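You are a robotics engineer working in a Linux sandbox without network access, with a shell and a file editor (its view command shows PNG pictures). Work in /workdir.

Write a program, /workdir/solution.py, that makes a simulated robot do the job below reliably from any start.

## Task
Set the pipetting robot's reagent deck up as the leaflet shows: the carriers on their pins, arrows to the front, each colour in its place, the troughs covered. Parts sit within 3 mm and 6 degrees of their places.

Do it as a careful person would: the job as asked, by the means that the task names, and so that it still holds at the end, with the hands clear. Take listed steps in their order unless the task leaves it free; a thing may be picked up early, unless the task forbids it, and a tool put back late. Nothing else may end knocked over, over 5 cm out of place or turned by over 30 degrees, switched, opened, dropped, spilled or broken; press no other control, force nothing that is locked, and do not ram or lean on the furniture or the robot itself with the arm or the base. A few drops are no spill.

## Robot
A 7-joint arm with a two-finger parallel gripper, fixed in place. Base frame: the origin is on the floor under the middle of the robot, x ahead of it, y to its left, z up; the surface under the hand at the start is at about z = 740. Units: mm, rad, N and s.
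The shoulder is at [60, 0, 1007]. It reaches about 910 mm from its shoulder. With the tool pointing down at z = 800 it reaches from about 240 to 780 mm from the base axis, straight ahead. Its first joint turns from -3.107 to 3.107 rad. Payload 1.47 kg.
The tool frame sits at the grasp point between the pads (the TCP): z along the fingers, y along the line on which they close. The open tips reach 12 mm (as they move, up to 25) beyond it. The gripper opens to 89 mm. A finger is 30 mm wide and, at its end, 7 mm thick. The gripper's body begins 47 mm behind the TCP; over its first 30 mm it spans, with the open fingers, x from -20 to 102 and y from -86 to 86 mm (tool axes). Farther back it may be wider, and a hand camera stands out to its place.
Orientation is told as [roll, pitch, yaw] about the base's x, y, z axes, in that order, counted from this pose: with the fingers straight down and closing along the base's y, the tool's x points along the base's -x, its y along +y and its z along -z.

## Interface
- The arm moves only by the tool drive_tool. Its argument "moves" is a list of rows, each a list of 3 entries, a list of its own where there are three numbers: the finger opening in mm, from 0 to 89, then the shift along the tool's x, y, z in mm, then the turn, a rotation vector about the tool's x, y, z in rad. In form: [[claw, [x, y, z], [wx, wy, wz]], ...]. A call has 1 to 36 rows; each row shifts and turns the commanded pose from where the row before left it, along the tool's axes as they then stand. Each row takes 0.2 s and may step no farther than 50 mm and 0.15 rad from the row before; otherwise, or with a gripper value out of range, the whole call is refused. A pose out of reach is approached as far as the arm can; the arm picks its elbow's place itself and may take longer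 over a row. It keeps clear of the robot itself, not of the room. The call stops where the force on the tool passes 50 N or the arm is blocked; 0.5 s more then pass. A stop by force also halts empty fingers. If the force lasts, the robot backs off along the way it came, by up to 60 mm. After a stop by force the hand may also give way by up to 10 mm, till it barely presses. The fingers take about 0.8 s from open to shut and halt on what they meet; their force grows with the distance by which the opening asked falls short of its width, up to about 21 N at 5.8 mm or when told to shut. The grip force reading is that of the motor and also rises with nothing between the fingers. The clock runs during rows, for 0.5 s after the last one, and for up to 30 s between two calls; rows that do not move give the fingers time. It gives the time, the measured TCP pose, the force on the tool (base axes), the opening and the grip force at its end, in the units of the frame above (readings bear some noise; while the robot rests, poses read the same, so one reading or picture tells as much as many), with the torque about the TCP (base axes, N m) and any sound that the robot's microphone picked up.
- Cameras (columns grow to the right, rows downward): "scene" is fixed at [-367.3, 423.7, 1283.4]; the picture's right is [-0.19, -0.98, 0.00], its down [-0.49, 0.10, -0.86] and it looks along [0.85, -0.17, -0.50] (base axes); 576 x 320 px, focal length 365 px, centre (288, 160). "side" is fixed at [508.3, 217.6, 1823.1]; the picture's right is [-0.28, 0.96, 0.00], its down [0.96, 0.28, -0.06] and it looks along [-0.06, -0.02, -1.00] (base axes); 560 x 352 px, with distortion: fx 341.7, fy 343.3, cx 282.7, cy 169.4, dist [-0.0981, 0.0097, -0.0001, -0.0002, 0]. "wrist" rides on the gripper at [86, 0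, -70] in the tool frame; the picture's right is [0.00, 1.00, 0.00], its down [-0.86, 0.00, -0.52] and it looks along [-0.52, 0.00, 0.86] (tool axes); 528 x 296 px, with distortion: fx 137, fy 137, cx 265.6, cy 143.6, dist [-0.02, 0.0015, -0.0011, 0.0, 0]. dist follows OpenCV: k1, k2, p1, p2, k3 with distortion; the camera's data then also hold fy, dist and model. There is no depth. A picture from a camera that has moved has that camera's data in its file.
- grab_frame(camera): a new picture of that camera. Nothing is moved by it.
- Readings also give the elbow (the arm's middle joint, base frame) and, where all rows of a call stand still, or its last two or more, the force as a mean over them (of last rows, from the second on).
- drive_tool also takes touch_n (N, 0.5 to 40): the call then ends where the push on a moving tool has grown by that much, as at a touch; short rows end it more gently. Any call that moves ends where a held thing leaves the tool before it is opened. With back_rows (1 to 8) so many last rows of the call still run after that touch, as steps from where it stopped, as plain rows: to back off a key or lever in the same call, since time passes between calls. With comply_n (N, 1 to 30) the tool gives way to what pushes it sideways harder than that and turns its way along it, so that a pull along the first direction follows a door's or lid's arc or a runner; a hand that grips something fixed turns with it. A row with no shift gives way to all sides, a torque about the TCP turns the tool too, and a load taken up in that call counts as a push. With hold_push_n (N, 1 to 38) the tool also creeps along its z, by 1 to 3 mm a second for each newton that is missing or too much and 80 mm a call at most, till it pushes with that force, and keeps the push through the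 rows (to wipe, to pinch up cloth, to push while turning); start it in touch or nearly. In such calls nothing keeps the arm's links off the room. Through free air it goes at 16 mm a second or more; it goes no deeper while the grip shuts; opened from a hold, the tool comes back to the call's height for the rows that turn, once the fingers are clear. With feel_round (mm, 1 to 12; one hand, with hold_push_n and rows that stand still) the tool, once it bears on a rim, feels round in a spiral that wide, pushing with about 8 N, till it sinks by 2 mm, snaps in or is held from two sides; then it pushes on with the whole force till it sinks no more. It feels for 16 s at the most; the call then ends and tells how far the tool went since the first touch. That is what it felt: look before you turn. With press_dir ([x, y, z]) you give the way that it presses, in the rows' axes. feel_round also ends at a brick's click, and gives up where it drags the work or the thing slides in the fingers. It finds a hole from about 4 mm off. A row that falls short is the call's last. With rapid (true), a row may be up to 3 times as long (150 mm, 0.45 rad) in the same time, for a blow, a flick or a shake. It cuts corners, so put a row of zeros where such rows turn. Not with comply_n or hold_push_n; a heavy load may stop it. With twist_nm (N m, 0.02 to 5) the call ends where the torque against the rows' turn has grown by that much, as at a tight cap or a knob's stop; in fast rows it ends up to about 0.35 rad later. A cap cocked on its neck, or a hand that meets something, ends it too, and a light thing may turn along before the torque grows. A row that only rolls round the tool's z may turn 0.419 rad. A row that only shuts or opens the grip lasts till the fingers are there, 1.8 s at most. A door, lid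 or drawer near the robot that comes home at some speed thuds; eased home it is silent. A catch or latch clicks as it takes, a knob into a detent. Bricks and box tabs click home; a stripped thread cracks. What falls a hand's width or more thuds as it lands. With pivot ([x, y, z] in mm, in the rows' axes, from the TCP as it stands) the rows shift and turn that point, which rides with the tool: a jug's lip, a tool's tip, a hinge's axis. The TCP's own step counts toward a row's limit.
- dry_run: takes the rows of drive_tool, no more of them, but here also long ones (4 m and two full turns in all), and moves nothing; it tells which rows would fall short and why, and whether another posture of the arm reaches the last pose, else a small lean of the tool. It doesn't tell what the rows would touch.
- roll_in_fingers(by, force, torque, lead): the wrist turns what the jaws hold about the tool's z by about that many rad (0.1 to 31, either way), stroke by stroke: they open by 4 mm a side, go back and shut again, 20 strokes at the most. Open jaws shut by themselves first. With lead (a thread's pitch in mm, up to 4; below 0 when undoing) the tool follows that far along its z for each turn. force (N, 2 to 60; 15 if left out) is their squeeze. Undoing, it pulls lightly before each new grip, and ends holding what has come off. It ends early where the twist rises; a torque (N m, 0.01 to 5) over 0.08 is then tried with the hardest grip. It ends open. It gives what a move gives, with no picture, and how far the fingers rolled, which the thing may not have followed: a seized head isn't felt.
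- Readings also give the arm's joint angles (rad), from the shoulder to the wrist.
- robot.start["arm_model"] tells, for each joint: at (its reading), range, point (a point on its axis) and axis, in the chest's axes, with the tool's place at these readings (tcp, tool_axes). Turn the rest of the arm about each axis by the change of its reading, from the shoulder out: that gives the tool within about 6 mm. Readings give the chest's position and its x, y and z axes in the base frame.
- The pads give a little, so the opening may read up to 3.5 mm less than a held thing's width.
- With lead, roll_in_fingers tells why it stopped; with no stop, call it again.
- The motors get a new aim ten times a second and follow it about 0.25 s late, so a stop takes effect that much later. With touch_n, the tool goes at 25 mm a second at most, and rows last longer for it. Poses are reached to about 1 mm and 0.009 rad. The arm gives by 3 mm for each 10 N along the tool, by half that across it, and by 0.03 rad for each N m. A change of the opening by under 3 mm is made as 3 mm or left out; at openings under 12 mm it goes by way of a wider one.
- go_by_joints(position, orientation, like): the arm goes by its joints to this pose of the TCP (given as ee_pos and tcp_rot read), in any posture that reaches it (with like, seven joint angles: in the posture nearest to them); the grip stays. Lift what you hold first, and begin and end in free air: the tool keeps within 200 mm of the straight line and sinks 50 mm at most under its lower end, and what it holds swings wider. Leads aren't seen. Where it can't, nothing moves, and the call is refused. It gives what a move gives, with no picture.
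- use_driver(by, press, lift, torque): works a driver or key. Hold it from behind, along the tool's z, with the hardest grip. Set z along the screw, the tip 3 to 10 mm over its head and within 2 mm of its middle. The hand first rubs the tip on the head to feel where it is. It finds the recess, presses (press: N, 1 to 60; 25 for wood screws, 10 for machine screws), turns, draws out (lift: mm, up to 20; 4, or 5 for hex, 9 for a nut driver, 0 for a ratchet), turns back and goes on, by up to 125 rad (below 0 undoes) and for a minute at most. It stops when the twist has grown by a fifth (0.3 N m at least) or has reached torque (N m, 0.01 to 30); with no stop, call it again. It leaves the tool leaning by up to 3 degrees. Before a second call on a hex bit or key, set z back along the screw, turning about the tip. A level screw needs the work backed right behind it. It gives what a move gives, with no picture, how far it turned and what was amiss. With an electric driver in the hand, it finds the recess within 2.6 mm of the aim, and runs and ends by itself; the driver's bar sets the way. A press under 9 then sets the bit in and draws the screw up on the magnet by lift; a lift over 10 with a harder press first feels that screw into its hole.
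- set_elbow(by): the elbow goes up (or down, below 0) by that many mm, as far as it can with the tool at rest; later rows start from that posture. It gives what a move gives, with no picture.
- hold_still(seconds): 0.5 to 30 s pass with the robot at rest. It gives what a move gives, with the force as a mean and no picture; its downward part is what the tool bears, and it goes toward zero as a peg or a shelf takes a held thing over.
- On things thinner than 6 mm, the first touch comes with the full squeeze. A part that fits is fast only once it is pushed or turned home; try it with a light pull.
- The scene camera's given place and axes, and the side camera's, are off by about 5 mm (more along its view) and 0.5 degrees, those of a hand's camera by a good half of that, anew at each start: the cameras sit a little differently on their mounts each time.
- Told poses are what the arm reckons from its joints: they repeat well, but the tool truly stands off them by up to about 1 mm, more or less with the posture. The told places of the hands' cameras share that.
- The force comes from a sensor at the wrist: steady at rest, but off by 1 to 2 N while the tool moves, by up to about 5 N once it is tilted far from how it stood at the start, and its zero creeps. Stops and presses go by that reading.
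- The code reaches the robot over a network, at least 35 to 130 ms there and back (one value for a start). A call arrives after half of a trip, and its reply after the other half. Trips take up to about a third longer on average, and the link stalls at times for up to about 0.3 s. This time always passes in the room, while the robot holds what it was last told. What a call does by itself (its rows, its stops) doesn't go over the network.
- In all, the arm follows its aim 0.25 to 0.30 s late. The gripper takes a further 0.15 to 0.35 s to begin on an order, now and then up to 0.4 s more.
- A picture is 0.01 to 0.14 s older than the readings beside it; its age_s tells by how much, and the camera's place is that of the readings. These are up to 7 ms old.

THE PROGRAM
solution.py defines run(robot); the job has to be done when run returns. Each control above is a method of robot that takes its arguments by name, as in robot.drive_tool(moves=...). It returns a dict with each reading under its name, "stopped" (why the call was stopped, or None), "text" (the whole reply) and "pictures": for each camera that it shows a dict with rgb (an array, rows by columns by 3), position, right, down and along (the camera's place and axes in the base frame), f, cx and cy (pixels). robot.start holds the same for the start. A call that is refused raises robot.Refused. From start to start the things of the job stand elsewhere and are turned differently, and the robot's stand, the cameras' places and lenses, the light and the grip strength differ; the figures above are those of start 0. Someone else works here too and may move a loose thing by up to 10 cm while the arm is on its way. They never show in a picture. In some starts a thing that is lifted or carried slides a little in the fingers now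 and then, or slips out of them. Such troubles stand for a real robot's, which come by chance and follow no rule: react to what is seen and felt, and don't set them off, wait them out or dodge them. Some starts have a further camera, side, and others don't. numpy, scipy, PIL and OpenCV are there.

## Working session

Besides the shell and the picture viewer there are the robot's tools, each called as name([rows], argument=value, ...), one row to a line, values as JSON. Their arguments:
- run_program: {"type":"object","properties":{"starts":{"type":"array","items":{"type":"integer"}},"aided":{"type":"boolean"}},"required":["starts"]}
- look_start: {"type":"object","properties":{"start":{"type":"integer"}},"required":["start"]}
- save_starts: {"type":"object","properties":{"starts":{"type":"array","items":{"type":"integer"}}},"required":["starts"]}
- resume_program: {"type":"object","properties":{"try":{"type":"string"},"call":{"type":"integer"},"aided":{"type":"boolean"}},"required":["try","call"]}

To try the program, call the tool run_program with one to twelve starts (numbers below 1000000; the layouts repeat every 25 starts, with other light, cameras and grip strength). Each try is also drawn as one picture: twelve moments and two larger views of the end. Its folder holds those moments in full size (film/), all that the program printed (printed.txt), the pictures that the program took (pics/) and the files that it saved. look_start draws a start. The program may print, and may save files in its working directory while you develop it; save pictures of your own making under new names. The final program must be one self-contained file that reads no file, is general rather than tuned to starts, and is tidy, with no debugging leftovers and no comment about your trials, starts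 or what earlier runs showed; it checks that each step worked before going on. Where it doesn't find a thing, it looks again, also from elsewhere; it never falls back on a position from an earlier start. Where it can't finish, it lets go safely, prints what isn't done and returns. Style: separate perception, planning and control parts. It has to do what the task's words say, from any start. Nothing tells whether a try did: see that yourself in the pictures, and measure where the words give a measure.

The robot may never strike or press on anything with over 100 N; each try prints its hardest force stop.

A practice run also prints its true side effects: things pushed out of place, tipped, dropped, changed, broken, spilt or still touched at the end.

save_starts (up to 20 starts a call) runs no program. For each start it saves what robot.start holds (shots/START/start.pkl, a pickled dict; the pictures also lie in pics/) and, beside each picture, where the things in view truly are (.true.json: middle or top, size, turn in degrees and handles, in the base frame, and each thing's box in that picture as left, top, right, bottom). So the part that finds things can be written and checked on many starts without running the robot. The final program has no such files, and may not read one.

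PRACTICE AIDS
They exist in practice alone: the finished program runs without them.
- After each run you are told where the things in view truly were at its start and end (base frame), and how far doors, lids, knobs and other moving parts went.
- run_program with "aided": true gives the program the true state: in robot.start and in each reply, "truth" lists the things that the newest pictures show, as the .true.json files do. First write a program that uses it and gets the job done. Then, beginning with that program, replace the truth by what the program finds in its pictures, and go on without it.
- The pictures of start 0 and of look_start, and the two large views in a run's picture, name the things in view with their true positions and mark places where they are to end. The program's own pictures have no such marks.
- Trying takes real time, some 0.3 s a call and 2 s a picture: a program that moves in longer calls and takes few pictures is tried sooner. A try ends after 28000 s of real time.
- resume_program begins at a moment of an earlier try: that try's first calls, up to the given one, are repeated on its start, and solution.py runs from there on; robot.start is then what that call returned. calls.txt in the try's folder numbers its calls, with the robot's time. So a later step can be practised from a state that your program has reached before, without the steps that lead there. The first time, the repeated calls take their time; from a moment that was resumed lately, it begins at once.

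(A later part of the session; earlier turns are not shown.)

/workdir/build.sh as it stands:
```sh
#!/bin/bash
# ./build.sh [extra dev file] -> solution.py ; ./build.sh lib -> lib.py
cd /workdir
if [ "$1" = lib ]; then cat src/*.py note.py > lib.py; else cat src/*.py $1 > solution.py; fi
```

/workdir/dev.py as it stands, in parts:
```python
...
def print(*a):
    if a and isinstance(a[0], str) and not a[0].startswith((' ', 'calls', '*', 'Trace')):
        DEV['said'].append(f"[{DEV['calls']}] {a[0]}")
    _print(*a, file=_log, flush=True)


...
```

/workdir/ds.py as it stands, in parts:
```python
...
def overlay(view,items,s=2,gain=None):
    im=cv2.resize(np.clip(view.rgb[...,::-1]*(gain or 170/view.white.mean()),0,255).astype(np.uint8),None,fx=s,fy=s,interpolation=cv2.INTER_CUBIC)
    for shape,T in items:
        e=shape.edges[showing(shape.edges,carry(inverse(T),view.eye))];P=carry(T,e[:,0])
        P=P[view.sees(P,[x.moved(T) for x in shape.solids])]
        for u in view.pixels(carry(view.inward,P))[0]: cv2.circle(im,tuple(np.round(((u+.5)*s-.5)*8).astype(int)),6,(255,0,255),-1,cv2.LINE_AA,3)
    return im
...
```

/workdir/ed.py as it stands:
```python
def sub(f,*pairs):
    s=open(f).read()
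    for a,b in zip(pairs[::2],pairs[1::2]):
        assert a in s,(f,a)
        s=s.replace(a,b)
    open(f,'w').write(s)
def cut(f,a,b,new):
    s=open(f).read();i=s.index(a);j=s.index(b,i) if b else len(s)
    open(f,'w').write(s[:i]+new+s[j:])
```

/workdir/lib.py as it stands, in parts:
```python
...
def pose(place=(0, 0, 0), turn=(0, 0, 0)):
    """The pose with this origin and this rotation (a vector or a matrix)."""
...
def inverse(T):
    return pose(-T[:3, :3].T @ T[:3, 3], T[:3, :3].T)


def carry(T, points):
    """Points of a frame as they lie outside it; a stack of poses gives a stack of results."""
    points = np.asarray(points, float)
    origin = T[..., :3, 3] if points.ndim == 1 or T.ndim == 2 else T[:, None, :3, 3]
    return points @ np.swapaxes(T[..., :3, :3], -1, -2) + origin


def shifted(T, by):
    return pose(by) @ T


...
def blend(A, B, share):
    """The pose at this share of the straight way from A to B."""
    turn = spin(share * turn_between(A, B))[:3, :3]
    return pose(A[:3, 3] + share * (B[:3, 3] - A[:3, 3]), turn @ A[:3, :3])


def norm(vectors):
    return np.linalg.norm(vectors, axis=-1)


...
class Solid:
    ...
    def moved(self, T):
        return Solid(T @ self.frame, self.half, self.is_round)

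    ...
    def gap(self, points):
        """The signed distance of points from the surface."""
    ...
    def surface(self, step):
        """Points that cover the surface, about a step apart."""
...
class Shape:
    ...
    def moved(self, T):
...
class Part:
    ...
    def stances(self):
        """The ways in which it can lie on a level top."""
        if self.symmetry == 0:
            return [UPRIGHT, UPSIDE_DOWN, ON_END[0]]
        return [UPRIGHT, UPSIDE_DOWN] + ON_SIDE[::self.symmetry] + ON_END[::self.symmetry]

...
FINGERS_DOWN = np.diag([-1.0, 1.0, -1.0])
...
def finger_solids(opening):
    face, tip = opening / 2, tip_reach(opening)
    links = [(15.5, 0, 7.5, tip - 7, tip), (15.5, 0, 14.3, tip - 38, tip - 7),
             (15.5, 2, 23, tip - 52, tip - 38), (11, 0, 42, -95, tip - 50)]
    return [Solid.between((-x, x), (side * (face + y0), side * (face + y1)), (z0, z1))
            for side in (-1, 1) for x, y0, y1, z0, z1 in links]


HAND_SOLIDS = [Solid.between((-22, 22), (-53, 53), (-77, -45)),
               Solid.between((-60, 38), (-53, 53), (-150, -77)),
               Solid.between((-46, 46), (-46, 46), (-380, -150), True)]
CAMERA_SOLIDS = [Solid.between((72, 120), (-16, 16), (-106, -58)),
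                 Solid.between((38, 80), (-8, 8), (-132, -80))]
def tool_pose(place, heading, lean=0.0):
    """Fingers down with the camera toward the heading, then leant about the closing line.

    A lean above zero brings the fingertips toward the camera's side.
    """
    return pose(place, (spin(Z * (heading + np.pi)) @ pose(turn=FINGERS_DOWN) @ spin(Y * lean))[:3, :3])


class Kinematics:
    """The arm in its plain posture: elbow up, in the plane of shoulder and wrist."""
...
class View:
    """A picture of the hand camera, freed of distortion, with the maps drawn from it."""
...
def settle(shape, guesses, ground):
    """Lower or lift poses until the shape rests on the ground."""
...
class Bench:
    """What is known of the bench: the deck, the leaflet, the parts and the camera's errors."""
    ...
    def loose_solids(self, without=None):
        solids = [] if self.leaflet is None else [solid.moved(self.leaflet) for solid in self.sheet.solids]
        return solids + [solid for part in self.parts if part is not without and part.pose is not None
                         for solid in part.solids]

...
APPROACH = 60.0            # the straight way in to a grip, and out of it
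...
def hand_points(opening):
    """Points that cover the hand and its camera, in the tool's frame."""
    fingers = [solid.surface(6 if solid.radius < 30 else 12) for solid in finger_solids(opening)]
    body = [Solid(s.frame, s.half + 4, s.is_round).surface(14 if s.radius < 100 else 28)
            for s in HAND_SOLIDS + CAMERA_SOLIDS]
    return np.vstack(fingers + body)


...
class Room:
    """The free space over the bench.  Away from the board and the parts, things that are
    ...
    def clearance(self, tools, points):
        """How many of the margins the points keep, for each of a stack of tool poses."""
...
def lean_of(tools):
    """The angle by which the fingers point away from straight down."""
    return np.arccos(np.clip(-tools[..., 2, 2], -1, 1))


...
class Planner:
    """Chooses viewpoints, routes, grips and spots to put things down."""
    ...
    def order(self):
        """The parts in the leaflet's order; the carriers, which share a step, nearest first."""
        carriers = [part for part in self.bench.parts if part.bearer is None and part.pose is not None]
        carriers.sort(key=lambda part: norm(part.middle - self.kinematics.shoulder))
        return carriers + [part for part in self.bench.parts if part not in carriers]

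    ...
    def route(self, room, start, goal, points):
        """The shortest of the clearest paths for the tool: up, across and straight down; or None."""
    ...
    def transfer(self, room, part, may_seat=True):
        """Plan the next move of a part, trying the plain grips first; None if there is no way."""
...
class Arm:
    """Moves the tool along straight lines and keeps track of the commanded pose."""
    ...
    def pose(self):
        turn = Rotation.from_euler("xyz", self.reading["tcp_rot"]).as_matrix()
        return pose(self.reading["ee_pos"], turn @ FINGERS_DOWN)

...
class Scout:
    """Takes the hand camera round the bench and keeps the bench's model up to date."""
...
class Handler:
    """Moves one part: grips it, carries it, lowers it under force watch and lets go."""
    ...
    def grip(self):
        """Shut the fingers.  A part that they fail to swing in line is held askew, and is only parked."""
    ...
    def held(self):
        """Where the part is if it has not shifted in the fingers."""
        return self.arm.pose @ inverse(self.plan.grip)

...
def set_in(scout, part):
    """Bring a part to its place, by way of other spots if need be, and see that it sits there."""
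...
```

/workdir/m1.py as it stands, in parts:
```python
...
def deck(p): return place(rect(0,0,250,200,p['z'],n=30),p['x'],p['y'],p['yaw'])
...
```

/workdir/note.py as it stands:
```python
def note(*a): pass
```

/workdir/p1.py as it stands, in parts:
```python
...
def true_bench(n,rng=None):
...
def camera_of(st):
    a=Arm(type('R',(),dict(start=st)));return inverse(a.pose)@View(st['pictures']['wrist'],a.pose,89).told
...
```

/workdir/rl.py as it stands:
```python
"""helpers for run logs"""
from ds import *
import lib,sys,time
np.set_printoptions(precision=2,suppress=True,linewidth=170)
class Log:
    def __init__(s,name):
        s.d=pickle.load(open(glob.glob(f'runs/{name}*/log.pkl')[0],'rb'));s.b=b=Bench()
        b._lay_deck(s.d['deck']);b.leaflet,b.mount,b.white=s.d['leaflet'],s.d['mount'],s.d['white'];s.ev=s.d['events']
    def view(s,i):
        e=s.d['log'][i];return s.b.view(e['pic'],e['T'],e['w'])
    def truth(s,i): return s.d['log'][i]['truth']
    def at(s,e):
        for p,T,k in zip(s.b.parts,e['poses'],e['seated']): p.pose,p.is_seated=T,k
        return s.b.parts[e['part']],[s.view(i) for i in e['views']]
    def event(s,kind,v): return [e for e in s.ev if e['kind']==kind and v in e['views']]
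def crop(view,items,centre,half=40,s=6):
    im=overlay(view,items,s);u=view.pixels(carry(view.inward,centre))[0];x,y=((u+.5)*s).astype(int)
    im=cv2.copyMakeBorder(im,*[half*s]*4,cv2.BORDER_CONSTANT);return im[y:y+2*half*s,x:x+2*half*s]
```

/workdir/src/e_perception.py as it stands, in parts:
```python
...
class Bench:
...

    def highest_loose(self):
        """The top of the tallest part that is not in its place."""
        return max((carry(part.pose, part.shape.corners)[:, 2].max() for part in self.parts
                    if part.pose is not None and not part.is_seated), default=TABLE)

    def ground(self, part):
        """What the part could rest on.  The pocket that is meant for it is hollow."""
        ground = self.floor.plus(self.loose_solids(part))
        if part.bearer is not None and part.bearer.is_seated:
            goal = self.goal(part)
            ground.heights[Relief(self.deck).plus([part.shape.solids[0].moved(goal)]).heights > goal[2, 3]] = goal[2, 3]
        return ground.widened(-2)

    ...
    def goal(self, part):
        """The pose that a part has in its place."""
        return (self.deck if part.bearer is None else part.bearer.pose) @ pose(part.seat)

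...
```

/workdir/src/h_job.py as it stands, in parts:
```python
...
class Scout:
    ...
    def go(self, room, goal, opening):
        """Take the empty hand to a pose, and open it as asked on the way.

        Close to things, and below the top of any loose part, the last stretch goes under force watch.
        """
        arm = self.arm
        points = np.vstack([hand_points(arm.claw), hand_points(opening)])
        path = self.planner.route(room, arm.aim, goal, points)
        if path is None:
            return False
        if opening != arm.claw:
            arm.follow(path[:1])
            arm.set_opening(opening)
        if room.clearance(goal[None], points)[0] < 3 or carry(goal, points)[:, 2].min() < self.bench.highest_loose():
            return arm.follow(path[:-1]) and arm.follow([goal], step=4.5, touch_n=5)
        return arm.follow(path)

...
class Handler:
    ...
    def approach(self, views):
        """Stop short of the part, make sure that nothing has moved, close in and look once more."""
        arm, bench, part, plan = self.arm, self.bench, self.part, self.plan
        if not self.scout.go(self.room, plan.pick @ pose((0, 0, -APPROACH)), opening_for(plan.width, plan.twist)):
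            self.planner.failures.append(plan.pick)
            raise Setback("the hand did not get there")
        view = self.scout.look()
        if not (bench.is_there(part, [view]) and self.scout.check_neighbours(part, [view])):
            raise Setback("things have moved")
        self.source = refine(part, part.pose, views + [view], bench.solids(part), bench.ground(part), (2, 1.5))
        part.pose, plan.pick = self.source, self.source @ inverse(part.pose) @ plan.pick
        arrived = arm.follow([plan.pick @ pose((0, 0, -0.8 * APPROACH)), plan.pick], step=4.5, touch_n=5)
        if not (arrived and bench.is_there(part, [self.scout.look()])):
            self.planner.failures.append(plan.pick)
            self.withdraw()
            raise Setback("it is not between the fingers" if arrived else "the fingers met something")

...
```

View /workdir/runs/023_start317/film.png

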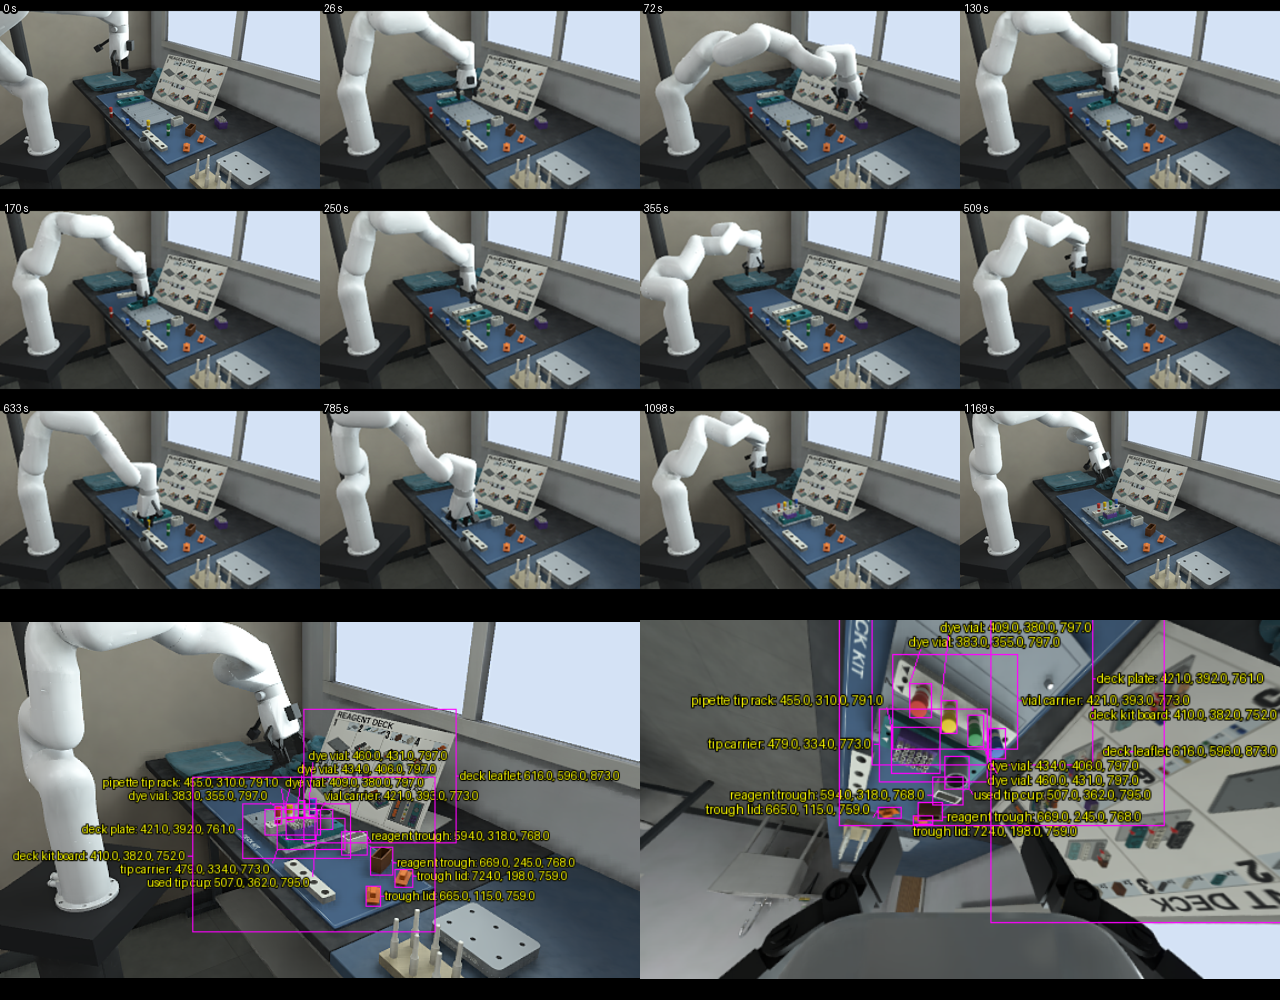

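```bash
cd /workdir; export OMP_NUM_THREADS=1 OPENBLAS_NUM_THREADS=1; sed -n 140,150p runs/023_start317/calls.txt; cat > q27.py <<'E'
from rl import *
L=Log('023_start317');e=L.event('find',45)[0];p,V=L.at(e);p.pose=e['T'];b=L.b
st=L.d['start'];kin=Kinematics(st)
T0=pose(st['ee_pos'],Rotation.from_euler("xyz",st["tcp_rot"]).as_matrix()@FINGERS_DOWN)
cam=inverse(T0)@View(st['pictures']['wrist'],T0,89).told
pl=Planner(kin,b,cam);plan=pl.transfer(Room(b,p),p)
print(plan.cost,lean_of(plan.pick),plan.grip[:3,3])
room=Room(b,p)
hover=plan.pick@pose((0,0,-APPROACH));pts=np.vstack([hand_points(89.),hand_points(50.)])
for r,n in((room,'without'),(Room(b),'with')):
    path=pl.route(r,V[-1].tool,hover,pts);print(n,len(path))
    for T in path:
        print(carry(inverse(b.deck),T[:3,3]).round(0),round(float(lean_of(T)),2),'gap',min(s.gap(carry(T,hand_points(50.))).min() for s in p.solids).round(1),r.clearance(T[None],pts))
E
python q27.py
```

```text
140 392.6 s drive_tool
141 396.2 s drive_tool
142 396.4 s grab_frame
143 400.5 s drive_tool
144 400.6 s grab_frame
145 405.7 s drive_tool
146 407.6 s drive_tool
147 414.0 s drive_tool
148 416.2 s drive_tool
149 418.4 s drive_tool
150 422.9 s drive_tool
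2.2431997078619172 1.0471975512749334 [ -0.   -22.47  31.07]
without 29
[-220.  -79.  214.] 0.2 gap 9.8 [5]
[-218.  -78.  212.] 0.22 gap 7.3 [5]
[-215.  -77.  208.] 0.25 gap 3.2 [5]
[-213.  -75.  204.] 0.28 gap 3.3 [5]
[-210.  -74.  200.] 0.31 gap 3.9 [5]
[-207.  -73.  196.] 0.35 gap 5.2 [5]
[-205.  -71.  192.] 0.38 gap 6.2 [5]
[-202.  -70.  188.] 0.41 gap 7.7 [5]
[-200.  -69.  184.] 0.45 gap 7.2 [5]
[-197.  -67.  180.] 0.48 gap 5.7 [5]
[-195.  -65.  176.] 0.51 gap 3.0 [5]
[-192.  -64.  172.] 0.54 gap 0.1 [5]
[-190.  -62.  168.] 0.58 gap -3.0 [5]
[-187.  -60.  164.] 0.61 gap -5.6 [5]
[-185.  -58.  160.] 0.64 gap -7.7 [5]
[-183.  -56.  156.] 0.68 gap -9.5 [5]
[-180.  -54.  152.] 0.71 gap -9.9 [5]
[-177.  -51.  148.] 0.74 gap -7.5 [5]
[-175.  -49.  144.] 0.77 gap -5.0 [5]
[-172.  -46.  140.] 0.81 gap -2.9 [5]
[-169.  -44.  136.] 0.84 gap -0.6 [5]
[-166.  -41.  132.] 0.87 gap 4.4 [5]
[-163.  -38.  128.] 0.9 gap 9.8 [5]
[-160.  -35.  124.] 0.93 gap 15.4 [5]
[-156.  -32.  120.] 0.97 gap 21.2 [5]
[-153.  -29.  116.] 1.0 gap 27.0 [5]
[-149.  -25.  112.] 1.03 gap 33.0 [5]
[-147.  -23.  110.] 1.05 gap 36.0 [5]
[-147.  -23.  102.] 1.05 gap 36.0 [5]
with 27
[-220.  -79.  260.] 0.2 gap 54.1 [5]
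[-218.  -78.  260.] 0.22 gap 53.5 [5]
[-215.  -77.  260.] 0.25 gap 52.1 [5]
[-213.  -76.  260.] 0.29 gap 50.8 [5]
[-210.  -75.  260.] 0.32 gap 49.6 [5]
[-207.  -74.  260.] 0.36 gap 48.5 [5]
[-205.  -73.  260.] 0.39 gap 47.4 [5]
[-202.  -71.  260.] 0.43 gap 46.4 [5]
[-200.  -70.  260.] 0.46 gap 45.6 [5]
[-198.  -68.  260.] 0.5 gap 44.8 [5]
[-195.  -66.  260.] 0.54 gap 44.4 [5]
[-193.  -64.  260.] 0.57 gap 44.2 [5]
[-190.  -62.  260.] 0.61 gap 44.3 [5]
[-188.  -60.  260.] 0.64 gap 44.9 [5]
[-185.  -57.  260.] 0.68 gap 45.9 [5]
[-182.  -55.  260.] 0.71 gap 47.3 [5]
[-179.  -52.  260.] 0.75 gap 48.5 [5]
[-176.  -49.  260.] 0.78 gap 49.8 [5]
[-173.  -46.  260.] 0.82 gap 51.3 [5]
[-170.  -43.  260.] 0.85 gap 53.2 [5]
[-166.  -40.  260.] 0.89 gap 55.6 [5]
[-163.  -36.  260.] 0.92 gap 58.6 [5]
[-159.  -33.  260.] 0.96 gap 62.3 [5]
[-154.  -29.  260.] 0.99 gap 66.9 [5]
[-150.  -25.  260.] 1.03 gap 71.7 [5]
[-147.  -23.  260.] 1.05 gap 74.3 [5]
[-147.  -23.  102.] 1.05 gap 36.0 [5]
```

```bash
cd /workdir; export OMP_NUM_THREADS=1 OPENBLAS_NUM_THREADS=1; cat > q28.py <<'E'
from rl import *
L=Log('023_start317');e=L.event('find',37)[0];p,V=L.at(e);p.pose=e['T'];b=L.b
v=L.view(38);print(carry(inverse(b.deck),v.tool[:3,3]),b.deck[:3,:3].T@v.tool[:3,:3])
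room=Room(b,p)
for back in (0,30,40,45,50,60):
    T=v.tool@pose((0,0,back));pts=carry(T,hand_points(50.));q=carry(inverse(b.deck),pts)
    cam=carry(inverse(b.deck),carry(T,np.vstack([s.surface(10) for s in CAMERA_SOLIDS])))
    print(back,room.clearance(T[None],hand_points(50.)),'lowest',q[q[:,2].argmin()].round(0),'cam low',cam[cam[:,2].argmin()].round(0),'gap part',min(s.gap(pts).min() for s in p.solids).round(1),'floor',(pts[:,2]-b.floor(pts)).min().round(1),'strange',(room.strange(pts)-pts[:,2]).max().round(0))
ims=[overlay(L.view(i),[(p.shape,p.pose)],2) for i in (36,37,38,41)]
cv2.imwrite('v/a.png',np.vstack([np.hstack(ims[:2]),np.hstack(ims[2:])]))
E
python q28.py
```

```text
[-451.01  -50.29   82.69] [[ 0.11  0.99  0.06]
 [ 0.86 -0.13  0.49]
 [ 0.5  -0.   -0.87]]
0 [5] lowest [-419.  -57.   55.] cam low [-431.  -19.  169.] gap part 36.1 floor 55.3 strange -9.0
30 [5] lowest [-417.  -42.   29.] cam low [-429.   -4.  143.] gap part 10.9 floor 29.3 strange -18.0
40 [5] lowest [-417.  -37.   21.] cam low [-428.    1.  134.] gap part 4.9 floor 18.7 strange -10.0
45 [5] lowest [-416.  -34.   16.] cam low [-428.    3.  130.] gap part 4.8 floor 14.4 strange -16.0
50 [5] lowest [-416.  -32.   12.] cam low [-427.    6.  126.] gap part 4.8 floor 10.0 strange -12.0
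60 [0] lowest [-415.  -27.    3.] cam low [-427.   10.  117.] gap part 4.8 floor 1.3 strange -3.0
```

View /workdir/v/a.png

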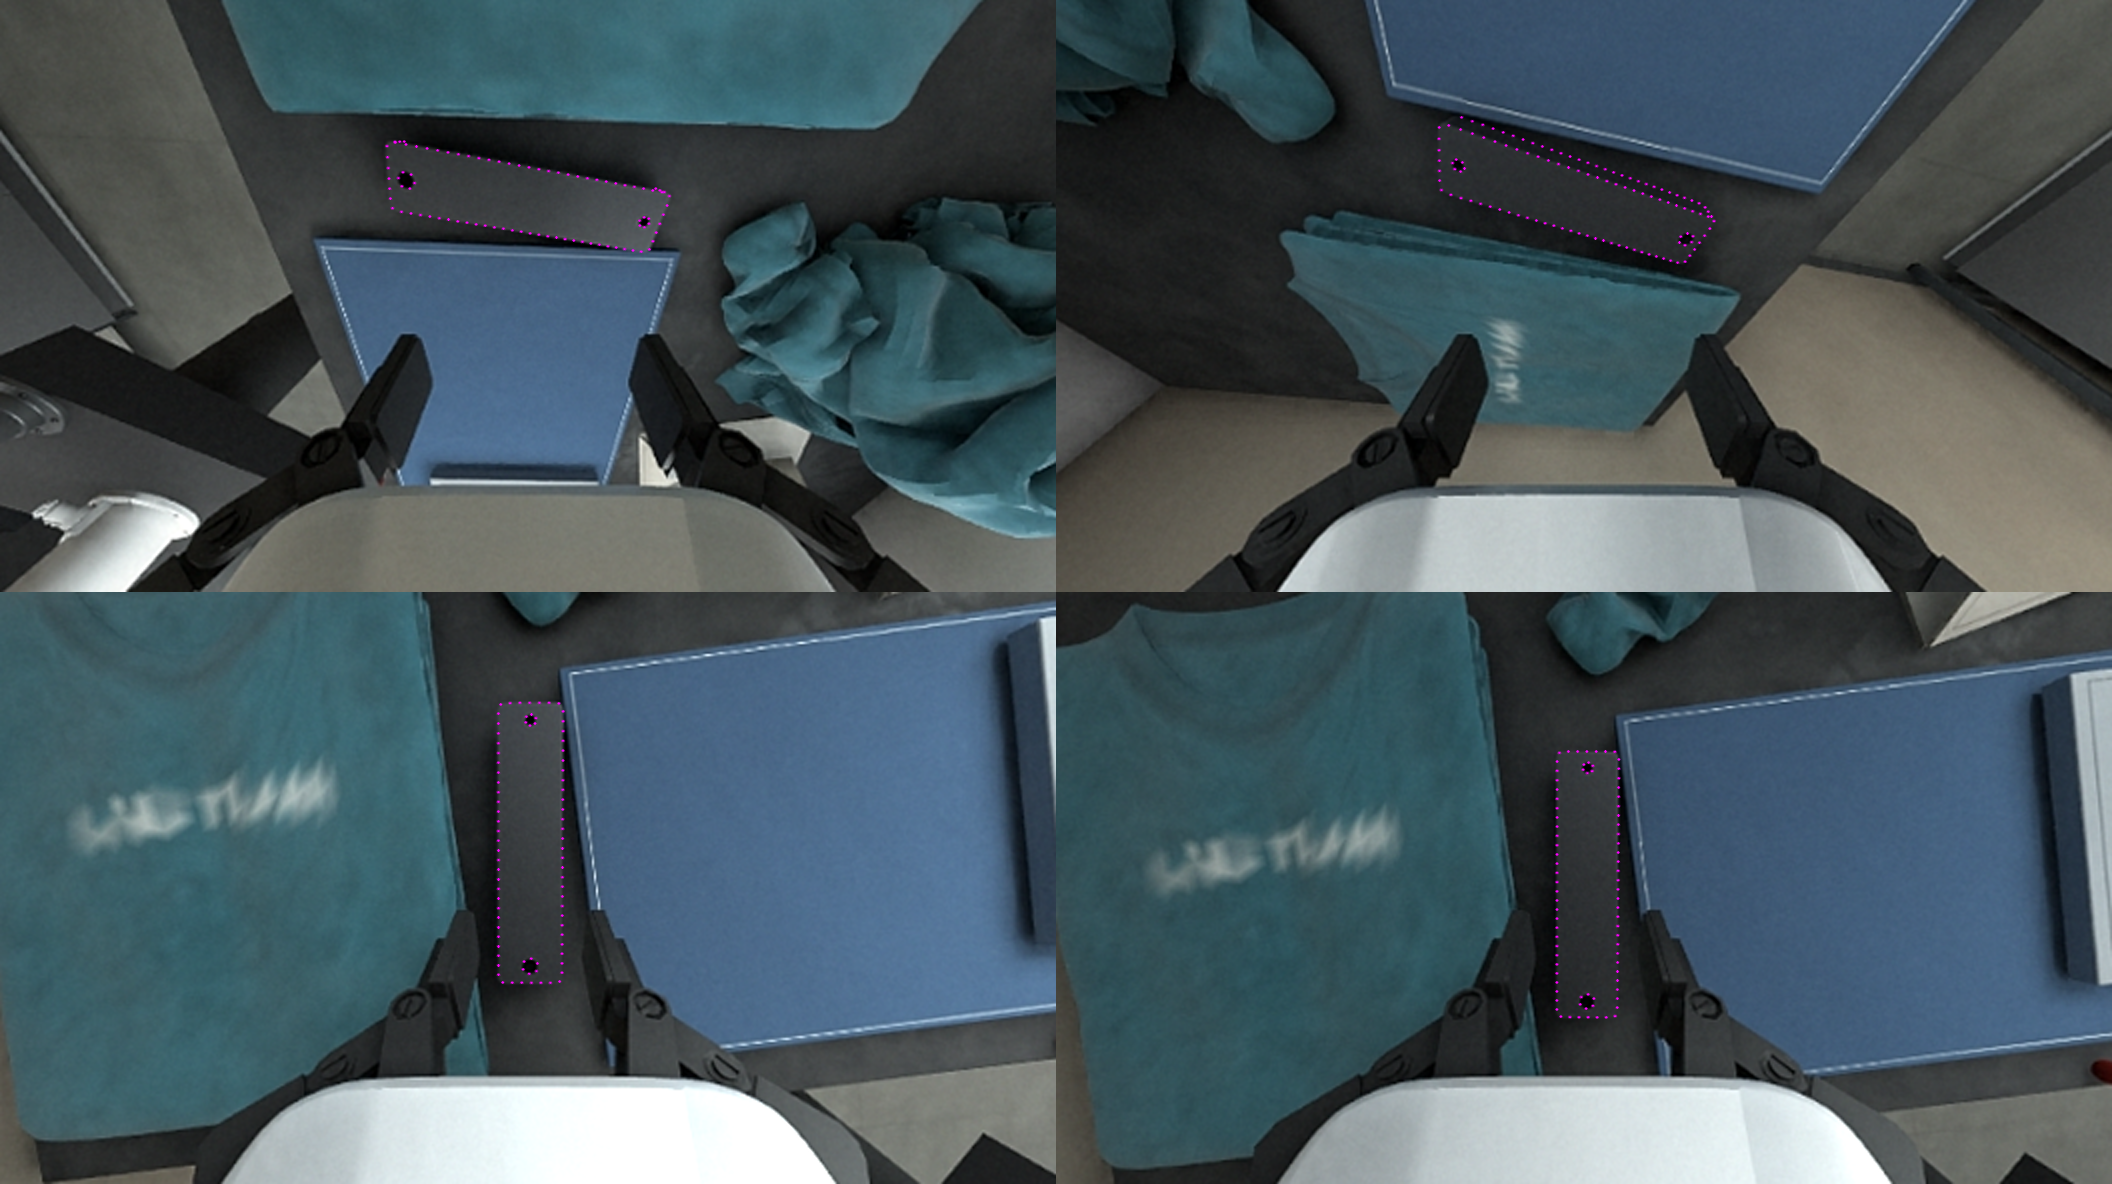

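```bash
cd /workdir; python - <<'E'
from ed import *
sub('src/h_job.py','''        """Take the empty hand to a pose, and open it as asked on the way.

        Close to things, and below the top of any loose part, the last stretch goes under force watch.
        """
''','''        """Take the empty hand to a pose, and open it as asked on the way; close to things it feels its way."""
''','''        if path is None:
            return False
        if opening != arm.claw:''','''        clearance = room.clearance(goal[None], hand_points(opening))[0]
        if path is None or clearance == 0:
            return False
        if opening != arm.claw:''','''        if room.clearance(goal[None], points)[0] < 3 or carry(goal, points)[:, 2].min() < self.bench.highest_loose():
''','''        if clearance < 3:
''','self.scout.go(self.room, plan.pick','self.scout.go(Room(bench), plan.pick')
cut('src/e_perception.py','    def highest_loose','    def ground(self, part)','')
E
sed -n 28,48p src/h_job.py; awk 'length>120{print FILENAME": "FNR}' src/*.py
```

```text
        return self.bench.view(self.arm.picture(), self.arm.pose, self.arm.opening)

    def go(self, room, goal, opening):
        """Take the empty hand to a pose, and open it as asked on the way; close to things it feels its way."""
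        arm = self.arm
        points = np.vstack([hand_points(arm.claw), hand_points(opening)])
        path = self.planner.route(room, arm.aim, goal, points)
        clearance = room.clearance(goal[None], hand_points(opening))[0]
        if path is None or clearance == 0:
            return False
        if opening != arm.claw:
            arm.follow(path[:1])
            arm.set_opening(opening)
        if clearance < 3:
            return arm.follow(path[:-1]) and arm.follow([goal], step=4.5, touch_n=5)
        return arm.follow(path)

    def look_from(self, room, tool):
        """A list with the view from a free pose, empty if the hand does not get there.

        Straight moves let the elbow creep sideways, so it is put back here where there is room.
```

```bash
cd /workdir; cat p8.py; echo; cat p9.py; echo; cat p11.py
```

```text
"""Monte Carlo: parts of layout j with the robot stand of layout i; plan the far parts"""
from p1 import *
info={}
lib.note=lambda k,*a: info.__setitem__(k,a)
rng=np.random.default_rng(int(sys.argv[1]));T0=time.time()
while time.time()-T0<float(sys.argv[2]):
    i,j=rng.integers(25,size=2)
    st,b=true_bench(i);_,c=true_bench(j,rng);M=b.deck@inverse(c.deck);K=Kinematics(st)
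    for p,q in zip(b.parts,c.parts): p.pose=M@q.pose
    b.leaflet=M@c.leaflet
    d=[norm((p.middle-K.shoulder)[:2]) for p in b.parts]
    if max(d)>880 or max(d)<760: continue
    pl=Planner(K,b,camera_of(st));out=[]
    for p in pl.order():
        dist=norm((p.middle-K.shoulder)[:2]);steps=''
        if dist>730:
            where=(carry(inverse(b.deck),p.middle).round(0),round(np.degrees(np.arctan2(*(inverse(b.deck)@p.pose)[1::-1,0]))),round(np.degrees(tilt(p.pose))))
            for k in range(5):
                plan=pl.transfer(Room(b,p),p)
                if plan is None: steps+='X';break
                steps+=('S' if plan.is_seat else 'P')+f'{plan.cost:.0f} ';p.pose=plan.target
                if plan.is_seat: break
            print(i,j,p.name,f'd{dist:.0f}',*where,steps,flush=True)
        p.pose=b.goal(p);p.is_seated=True

"""why no plan"""
from p1 import *
info={}
lib.note=lambda k,*a: info.__setitem__(k,a)
def cross(i,j):
    st,b=true_bench(i);_,c=true_bench(j);M=b.deck@inverse(c.deck)
    for p,q in zip(b.parts,c.parts): p.pose=M@q.pose
    b.leaflet=M@c.leaflet
    return st,b
CASES=[(12,7,(300,234)),(9,7,(300,234)),(3,7,(300,234)),(19,7,(300,234)),(13,7,(300,234)),(16,23,(286,261)),(15,23,(286,261)),(1,4,(-381,4)),(16,21,(300,138))]
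def case(i,j,at):
    st,b=cross(i,j);pl=Planner(Kinematics(st),b,camera_of(st))
    p=min(b.parts,key=lambda p:norm(carry(inverse(b.deck),p.middle)[:2]-at))
    if p.name=='lid of the brown trough': q=b.parts[5];q.pose,p.pose=p.pose,q.pose;p=q
    for q in pl.order():
        if q is p: break
        q.pose=b.goal(q);q.is_seated=True
    return pl,b,p
if __name__=='__main__':
  for i,j,at in CASES:
    pl,b,p=case(i,j,at);room=Room(b,p);g=all_grips(p);K=pl.kinematics
    print('==',i,j,p.name,'shoulder',carry(inverse(b.deck),K.shoulder)[:2].round(0),'leaflet',(inverse(b.deck)@b.leaflet)[:2,3].round(0),'near',[q.name for q in pl.in_the_way(p,p.pose,70)])
    for tw in TWISTS:
        tools=(p.pose@twins(p)@g.tools[:,None]);tools[...,:3,:3]=spin(Z*tw)[:3,:3]@tools[...,:3,:3]
        fam=np.repeat(np.arange(len(g.tools)),tools.shape[1]);tools=tools.reshape(-1,4,4)
        k=lean_of(tools)<1.4;fam,tools=fam[k],tools[k]
        k=np.array([fits_hand(p,g.tools[f],g.widths[f]) for f in fam]);fam,tools=fam[k],tools[k]
        free=np.array([room.clearance(t[None],gripping_points(g.widths[f],opening_for(g.widths[f],tw)))[0] for f,t in zip(fam,tools)])>0
        free2=np.array([min(room.clearance(t[None]@pose((0,0,-k)),gripping_points(g.widths[f],opening_for(g.widths[f],tw)))[0] for k in (30,60)) for f,t in zip(fam,tools)])>0
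        r=K.solve(tools)[1];r2=K.solve(tools@pose((0,0,-60)))[1];r3=K.solve(pose(60*Z)@tools@pose((0,0,-60)))[1]
        print('  tw',tw,'n',len(tools),'free',free.sum(),'reach',r.sum(),'both',(free&r).sum(),'+hover',(free&r&free2&r2).sum(),'+up',(free&r&free2&r2&r3).sum(),'leans',np.unique(lean_of(tools[free&r]).round(2)),'w',np.unique(g.widths[fam[free&r]]))

from p9 import *
from p2 import chain
import p2
lib.note=lambda k,*a: p2.info.__setitem__(k,a)
for c in CASES:
    pl,b,p=case(*c);print(c);chain(pl,b,p)
```

```bash
cd /workdir; export OMP_NUM_THREADS=1 OPENBLAS_NUM_THREADS=1; sed -n 1,40p p1.py; cat > reh.py <<'E'
"""kinematic rehearsal with perfect perception: python reh.py seed seconds [tumble]"""
from p1 import *
import types
lib.note=lambda k,*a: None
class Fake:
    Refused=Exception
    def __init__(s,st,b):
        s.b=b;s.K=Kinematics(st);s.w=89.;s.held=None;s.T=tool_pose(carry(b.deck,(0,0,250)),np.arctan2(b.deck[1,3],b.deck[0,3]));s.start=s.read();s.bad={};s.calls=0;s.true={p:p.pose for p in b.parts}
    def read(s):
        return {'ee_pos':s.T[:3,3],'tcp_rot':Rotation.from_matrix(s.T[:3,:3]@FINGERS_DOWN).as_euler('xyz'),'gripper_width':s.w,'joint angles':np.zeros(7),'stopped':None,'force':0}
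    def check(s,T,guarded):
        hp=carry(T,FINE(round(s.w)));lo=hp[:,2].min()
        things=[(p.name,[x.moved(s.true[p]) for x in p.shape.solids]) for p in s.b.parts if not(s.held and p is s.held[0])]+[('leaflet',[x.moved(s.b.leaflet) for x in s.b.sheet.solids]),('deck',[x.moved(s.b.deck) for x in s.b.board.solids])]
        groups=[('hand',hp)]+([('load',carry(T@s.held[1],s.held[0].shape.corners))] if s.held and not guarded else [])
        for who,pts in groups:
            for n,so in things:
                for x in so:
                    if norm(x.frame[:3,3]-pts.mean(0))>x.radius+260 : continue
                    near=pts[norm(pts-x.frame[:3,3])<x.radius+10]
                    if not len(near): continue
                    g=x.gap(near).min()
                    if g<(0.5 if guarded else 2.5 if s.slow else 6):
                        k=(s.job,who,n,'guard' if guarded else 'slow' if s.slow else 'fast');s.bad[k]=min(s.bad.get(k,99),round(float(g),1))
    def drive_tool(s,moves,**k):
        s.calls+=1
        for claw,d,r in moves:
            G=s.T@pose(d,r);n=int(max(norm(np.array(d))/10,norm(np.array(r))/.04))+1;s.slow=norm(np.array(d))<16 and norm(np.array(r))<.03
            if norm(np.array(d))+norm(np.array(r))>0:
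                if k.get('touch_n')==3: return s.read()
                for i in range(n): s.check(blend(s.T,G,(i+1)/n),'touch_n' in k)
            s.T=G
            if claw==0 and s.held is None:
                h=s.handler;s.w=h.plan.width;s.held=(h.part,inverse(h.plan.grip))
            elif claw>0:
                if s.held: s.true[s.held[0]]=shifted(s.T@s.held[1],1.5*Z);s.held=None
                s.w=claw
        return s.read()
@cache
def FINE(w): return np.vstack([x.surface(5 if x.radius<30 else 9) for x in finger_solids(w)]+[x.surface(10 if x.radius<100 else 15) for x in HAND_SOLIDS+CAMERA_SOLIDS])
lib.Scout.look=lambda s: types.SimpleNamespace(eye=(s.arm.pose@s.planner.camera)[:3,3],tool=s.arm.pose)
lib.Scout.check_neighbours=lambda *a: True
lib.Scout.survey=lambda *a,**k: None
def _find(s,part,*a,**k): part.pose=R.true[part];return True
lib.Bench.find=_find;lib.Bench.is_there=lambda *a: True;lib.refine=lambda p,T,*a: T
lib.Bench.in_hand=lambda s,p,e,v: e;lib.Bench.seat_as_seen=lambda s,p,v,h: s.goal(p)
_move=lib.Handler.move
def move(h,v):
    R.handler=h;R.steps+=('S' if h.plan.is_seat else 'P');_move(h,v)
lib.Handler.move=move
seed,secs=int(sys.argv[1]),float(sys.argv[2]);tumble=len(sys.argv)>3;T0=time.time();n=seed
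while time.time()-T0<secs and (tumble or n<25):
    rng=np.random.default_rng(n);st,b=true_bench(n%25);what=[]
    for p in (rng.choice(b.parts,4,replace=False) if tumble else ()):
        for _ in range(200):
            k=rng.integers(len(p.stances));at=(rng.uniform(-380,380),rng.uniform(-120,100),0)
            if abs(at[0])<150: continue
            T=pose(carry(b.deck,at),Z*rng.uniform(0,7))@p.stances[k]@pose(-p.shape.middle);T=settle(p.shape,T[None],b.floor)[0]
            pts=carry(T,p.shape.hull)
            if np.ptp(b.floor(pts))<1 and min(x.gap(pts).min() for x in b.loose_solids(p))>6: p.pose=T;what.append(f'{p.name}:{k}');break
    R=Fake(st,b);arm=Arm(R);scout=Scout(arm,b,Planner(Kinematics(st),b,camera_of(st)));log=[];t=time.time()
    for rnd in range(2):
      for p in scout.planner.order():
        if p.is_seated or not p.can_be_seated: continue
        R.job,R.steps=p.name,'';set_in(scout,p)
        if R.steps!='S' or not p.is_seated: log.append(f'{p.name}={R.steps}'+('' if p.is_seated else ' FAILED'))
    print(n,what,log,f'{time.time()-t:.0f}s','ALL' if all(p.is_seated for p in b.parts) else 'INCOMPLETE',flush=True)
    for k,g in R.bad.items(): print('     ',k,g,flush=True)
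    n+=2
E
./build.sh lib; (timeout 560 python reh.py 0 480 > /tmp/re0.txt 2>&1 &  timeout 560 python reh.py 1 480 > /tmp/re1.txt 2>&1; wait); cat /tmp/re0.txt /tmp/re1.txt | cut -c1-200
```

```text
"""plan the whole job from the true layout"""
from ds import *
import lib,time,sys,json
np.set_printoptions(precision=2,suppress=True,linewidth=170)
def layout(n):
    st=pickle.load(open(f'shots/{n}/start.pkl','rb'));th={}
    for f in glob.glob(f'shots/{n}/**/*.true.json',recursive=True):
        j=json.load(open(f));j=j['things'] if isinstance(j,dict) and 'things' in j else j
        for t in j: th[t['name'],tuple(t['centre'])]=t
    return st,list(th.values())
def true_bench(n,rng=None):
    st,th=layout(n);b=Bench();d=dict(truth=th);b._lay_deck(deck_truth(d))
    b.leaflet=b.deck@pose((15,170,0))
    lf=tr(d,'leaflet') or [t for t in th if 'leaflet' in t['name']]
    if lf:
        T=pose((*lf[0]['centre'][:2],740),Z*np.radians(lf[0]['yaw']));b.leaflet=T@pose((0,-96,0))
    if n+100 in ALL:
        dd=load(n+100);b.leaflet=truth_pose(tr(dd,'deck leaflet')[0])@pose((0,-96.5,0))
    pool={}
    for t in th: pool.setdefault(t['name'],[]).append(t)
    if rng is not None:
        for v in pool.values(): rng.shuffle(v)
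    for p in b.parts:
        t=pool[kind(p.name)].pop(0);c=np.array(t['centre']);R=spin(Z*np.radians(t['yaw']))
        if t['tilt']>170: R=R@UPSIDE_DOWN
        elif t['tilt']>80: R=R@ON_SIDE[0]
        elif t['tilt']:
            x,y,_=carry(inverse(b.deck),c);out=min([(abs(x-410),X),(abs(y+150),-Y),(abs(y-120),Y)],key=lambda e:e[0])[1]
            R=spin(np.cross(Z,b.deck[:3,:3]@out)*np.radians(t['tilt']))@R
        T=shifted(R,c)@pose(-p.shape.middle);p.pose=settle(p.shape,T[None],b.floor)[0]
    return st,b
def camera_of(st):
    a=Arm(type('R',(),dict(start=st)));return inverse(a.pose)@View(st['pictures']['wrist'],a.pose,89).told
if __name__=='__main__':
    info={}
    lib.note=lambda k,*a: info.__setitem__(k,a)
    for n in map(int,sys.argv[1:]):
        sys.stdout.flush()
        st,b=true_bench(n);pl=Planner(Kinematics(st),b,camera_of(st));print('==',n)
        for p in b.parts:
0 [] [] 87s ALL
2 [] [] 59s ALL
4 [] [] 74s ALL
6 [] [] 93s ALL
8 [] [] 67s ALL
10 [] [] 58s ALL
12 [] [] 88s ALL
1 [] ['trough carrier=PS', 'green vial=PS'] 122s ALL
3 [] [] 67s ALL
5 [] [] 91s ALL
7 [] [] 73s ALL
9 [] [] 92s ALL
      ('lid of the white trough', 'hand', 'lid of the white trough', 'guard') -0.8
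11 [] [] 85s ALL
```

```bash
cd /workdir; export OMP_NUM_THREADS=1 OPENBLAS_NUM_THREADS=1; (nohup sh -c "python reh.py 13 1000 > /tmp/re1b.txt 2>&1; python reh.py 14 1000 > /tmp/re0b.txt 2>&1" >/dev/null 2>&1 &); ./build.sh dev.py
```

```text
(no output)
```

run_program(starts=[317,342,367], aided=true)

```text
start 317: the program ran to its end; ended at 971 s after 381 calls; force stops 0; side effects: none; picture: runs/024_start317/film.png
truly, at the start (base frame, mm): deck plate middle [421.0, 392.0, 761.0], turned -45.0 degrees; trough carrier middle [111.0, 710.0, 750.0], turned -52.0 degrees; vial carrier middle [243.0, 632.0, 758.0], turned 125.0 degrees; tip carrier middle [281.0, 532.0, 758.0], turned -45.0 degrees; reagent trough middle [594.0, 318.0, 768.0], turned -45.0 degrees; trough lid middle [724.0, 198.0, 759.0], turned -10.0 degrees; reagent trough middle [669.0, 245.0, 768.0], turned -19.0 degrees; trough lid middle [665.0, 115.0, 759.0], turned -177.0 degrees; dye vial middle [234.0, 331.0, 769.0], turned -155.0 degrees; dye vial middle [470.0, 222.0, 777.0], turned 176.0 degrees; dye vial middle [569.0, 206.0, 777.0], turned -99.0 degrees; dye vial middle [363.0, 226.0, 769.0], turned 136.0 degrees; pipette tip rack middle [811.0, 364.0, 763.0], turned 24.0 degrees; used tip cup middle [492.0, 80.0, 771.0], turned -119.0 degrees; deck kit board middle [410.0, 382.0, 752.0], turned -45.0 degrees
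truly, at the end (base frame, mm): deck plate middle [421.0, 392.0, 761.0], turned -45.0 degrees; trough carrier middle [363.0, 451.0, 773.0], turned -45.0 degrees; vial carrier middle [421.0, 393.0, 773.0], turned -45.0 degrees; tip carrier middle [479.0, 335.0, 773.0], turned -45.0 degrees; reagent trough middle [339.0, 426.0, 788.0], turned -45.0 degrees; trough lid middle [389.0, 476.0, 812.0], turned -45.0 degrees; reagent trough middle [388.0, 476.0, 788.0], turned -45.0 degrees; trough lid middle [339.0, 426.0, 812.0], turned 135.0 degrees; dye vial middle [383.0, 355.0, 797.0], turned -166.0 degrees; dye vial middle [408.0, 381.0, 797.0], turned -98.0 degrees; dye vial middle [434.0, 406.0, 797.0], turned -81.0 degrees; dye vial middle [459.0, 431.0, 797.0], turned 147.0 degrees; pipette tip rack middle [455.0, 311.0, 791.0], turned -45.0 degrees; used tip cup middle [507.0, 363.0, 795.0], turned -46.0 degrees; deck kit board middle [410.0, 382.0, 752.0], turned -45.0 degrees; deck leaflet middle [616.0, 596.0, 873.0], turned -31.0 degrees
[94] trough carrier: the fingers met something; [381] The deck is set up.
rss 525 calls 381 pics 118 cpu 228 sim 971.3 j3 -0.62 0.61

start 342: the program ran to its end; ended at 991 s after 397 calls; force stops 0; side effects: none; picture: runs/024_start342/film.png
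truly, at the start (base frame, mm): deck plate middle [421.0, 392.0, 761.0], turned -45.0 degrees; trough carrier middle [111.0, 710.0, 750.0], turned -52.0 degrees; vial carrier middle [243.0, 632.0, 758.0], turned 125.0 degrees; tip carrier middle [281.0, 532.0, 758.0], turned -45.0 degrees; reagent trough middle [594.0, 318.0, 768.0], turned -45.0 degrees; trough lid middle [724.0, 198.0, 759.0], turned -10.0 degrees; reagent trough middle [669.0, 245.0, 768.0], turned -19.0 degrees; trough lid middle [665.0, 115.0, 759.0], turned -177.0 degrees; dye vial middle [234.0, 331.0, 769.0], turned -155.0 degrees; dye vial middle [470.0, 222.0, 777.0], turned 176.0 degrees; dye vial middle [569.0, 206.0, 777.0], turned -99.0 degrees; dye vial middle [363.0, 226.0, 769.0], turned 136.0 degrees; pipette tip rack middle [811.0, 364.0, 763.0], turned 24.0 degrees; used tip cup middle [492.0, 80.0, 771.0], turned -119.0 degrees; deck kit board middle [410.0, 382.0, 752.0], turned -45.0 degrees
truly, at the end (base frame, mm): deck plate middle [421.0, 392.0, 761.0], turned -45.0 degrees; trough carrier middle [363.0, 451.0, 773.0], turned -45.0 degrees; vial carrier middle [421.0, 393.0, 773.0], turned -45.0 degrees; tip carrier middle [479.0, 334.0, 773.0], turned -45.0 degrees; reagent trough middle [338.0, 426.0, 788.0], turned -46.0 degrees; trough lid middle [339.0, 426.0, 812.0], turned -46.0 degrees; reagent trough middle [389.0, 475.0, 788.0], turned -45.0 degrees; trough lid middle [389.0, 476.0, 812.0], turned 135.0 degrees; dye vial middle [383.0, 355.0, 797.0], turned -166.0 degrees; dye vial middle [408.0, 381.0, 797.0], turned -103.0 degrees; dye vial middle [434.0, 406.0, 797.0], turned -69.0 degrees; dye vial middle [459.0, 431.0, 797.0], turned 146.0 degrees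; pipette tip rack middle [455.0, 311.0, 791.0], turned -45.0 degrees; used tip cup middle [508.0, 362.0, 795.0], turned -46.0 degrees; deck kit board middle [410.0, 382.0, 752.0], turned -45.0 degrees; deck leaflet middle [616.0, 596.0, 873.0], turned -31.0 degrees
[95] trough carrier: the fingers met something; [175] brown trough: it is not between the fingers; [397] The deck is set up.
rss 530 calls 397 pics 124 cpu 237 sim 991.4 j3 -0.91 0.62

start 367: the program ran to its end; ended at 960 s after 379 calls; force stops 0; side effects: none; picture: runs/024_start367/film.png
truly, at the start (base frame, mm): deck plate middle [421.0, 392.0, 761.0], turned -45.0 degrees; trough carrier middle [111.0, 710.0, 750.0], turned -52.0 degrees; vial carrier middle [243.0, 632.0, 758.0], turned 125.0 degrees; tip carrier middle [281.0, 532.0, 758.0], turned -45.0 degrees; reagent trough middle [594.0, 318.0, 768.0], turned -45.0 degrees; trough lid middle [724.0, 198.0, 759.0], turned -10.0 degrees; reagent trough middle [669.0, 245.0, 768.0], turned -19.0 degrees; trough lid middle [665.0, 115.0, 759.0], turned -177.0 degrees; dye vial middle [234.0, 331.0, 769.0], turned -155.0 degrees; dye vial middle [470.0, 222.0, 777.0], turned 176.0 degrees; dye vial middle [569.0, 206.0, 777.0], turned -99.0 degrees; dye vial middle [363.0, 226.0, 769.0], turned 136.0 degrees; pipette tip rack middle [811.0, 364.0, 763.0], turned 24.0 degrees; used tip cup middle [492.0, 80.0, 771.0], turned -119.0 degrees
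truly, at the end (base frame, mm): deck plate middle [421.0, 392.0, 761.0], turned -45.0 degrees; trough carrier middle [363.0, 450.0, 773.0], turned -45.0 degrees; vial carrier middle [421.0, 393.0, 773.0], turned -45.0 degrees; tip carrier middle [479.0, 335.0, 773.0], turned -45.0 degrees; reagent trough middle [339.0, 426.0, 788.0], turned -45.0 degrees; trough lid middle [388.0, 476.0, 812.0], turned -45.0 degrees; reagent trough middle [388.0, 475.0, 788.0], turned -45.0 degrees; trough lid middle [339.0, 426.0, 812.0], turned 135.0 degrees; dye vial middle [383.0, 355.0, 797.0], turned -178.0 degrees; dye vial middle [408.0, 381.0, 797.0], turned -101.0 degrees; dye vial middle [434.0, 405.0, 797.0], turned -77.0 degrees; dye vial middle [459.0, 431.0, 797.0], turned 138.0 degrees; pipette tip rack middle [455.0, 311.0, 791.0], turned -45.0 degrees; used tip cup middle [507.0, 364.0, 795.0], turned -56.0 degrees; deck kit board middle [410.0, 382.0, 752.0], turned -45.0 degrees; deck leaflet middle [616.0, 596.0, 873.0], turned -31.0 degrees
[94] trough carrier: the fingers met something; [379] The deck is set up.
rss 530 calls 379 pics 118 cpu 232 sim 959.5 j3 -0.58 0.63
```

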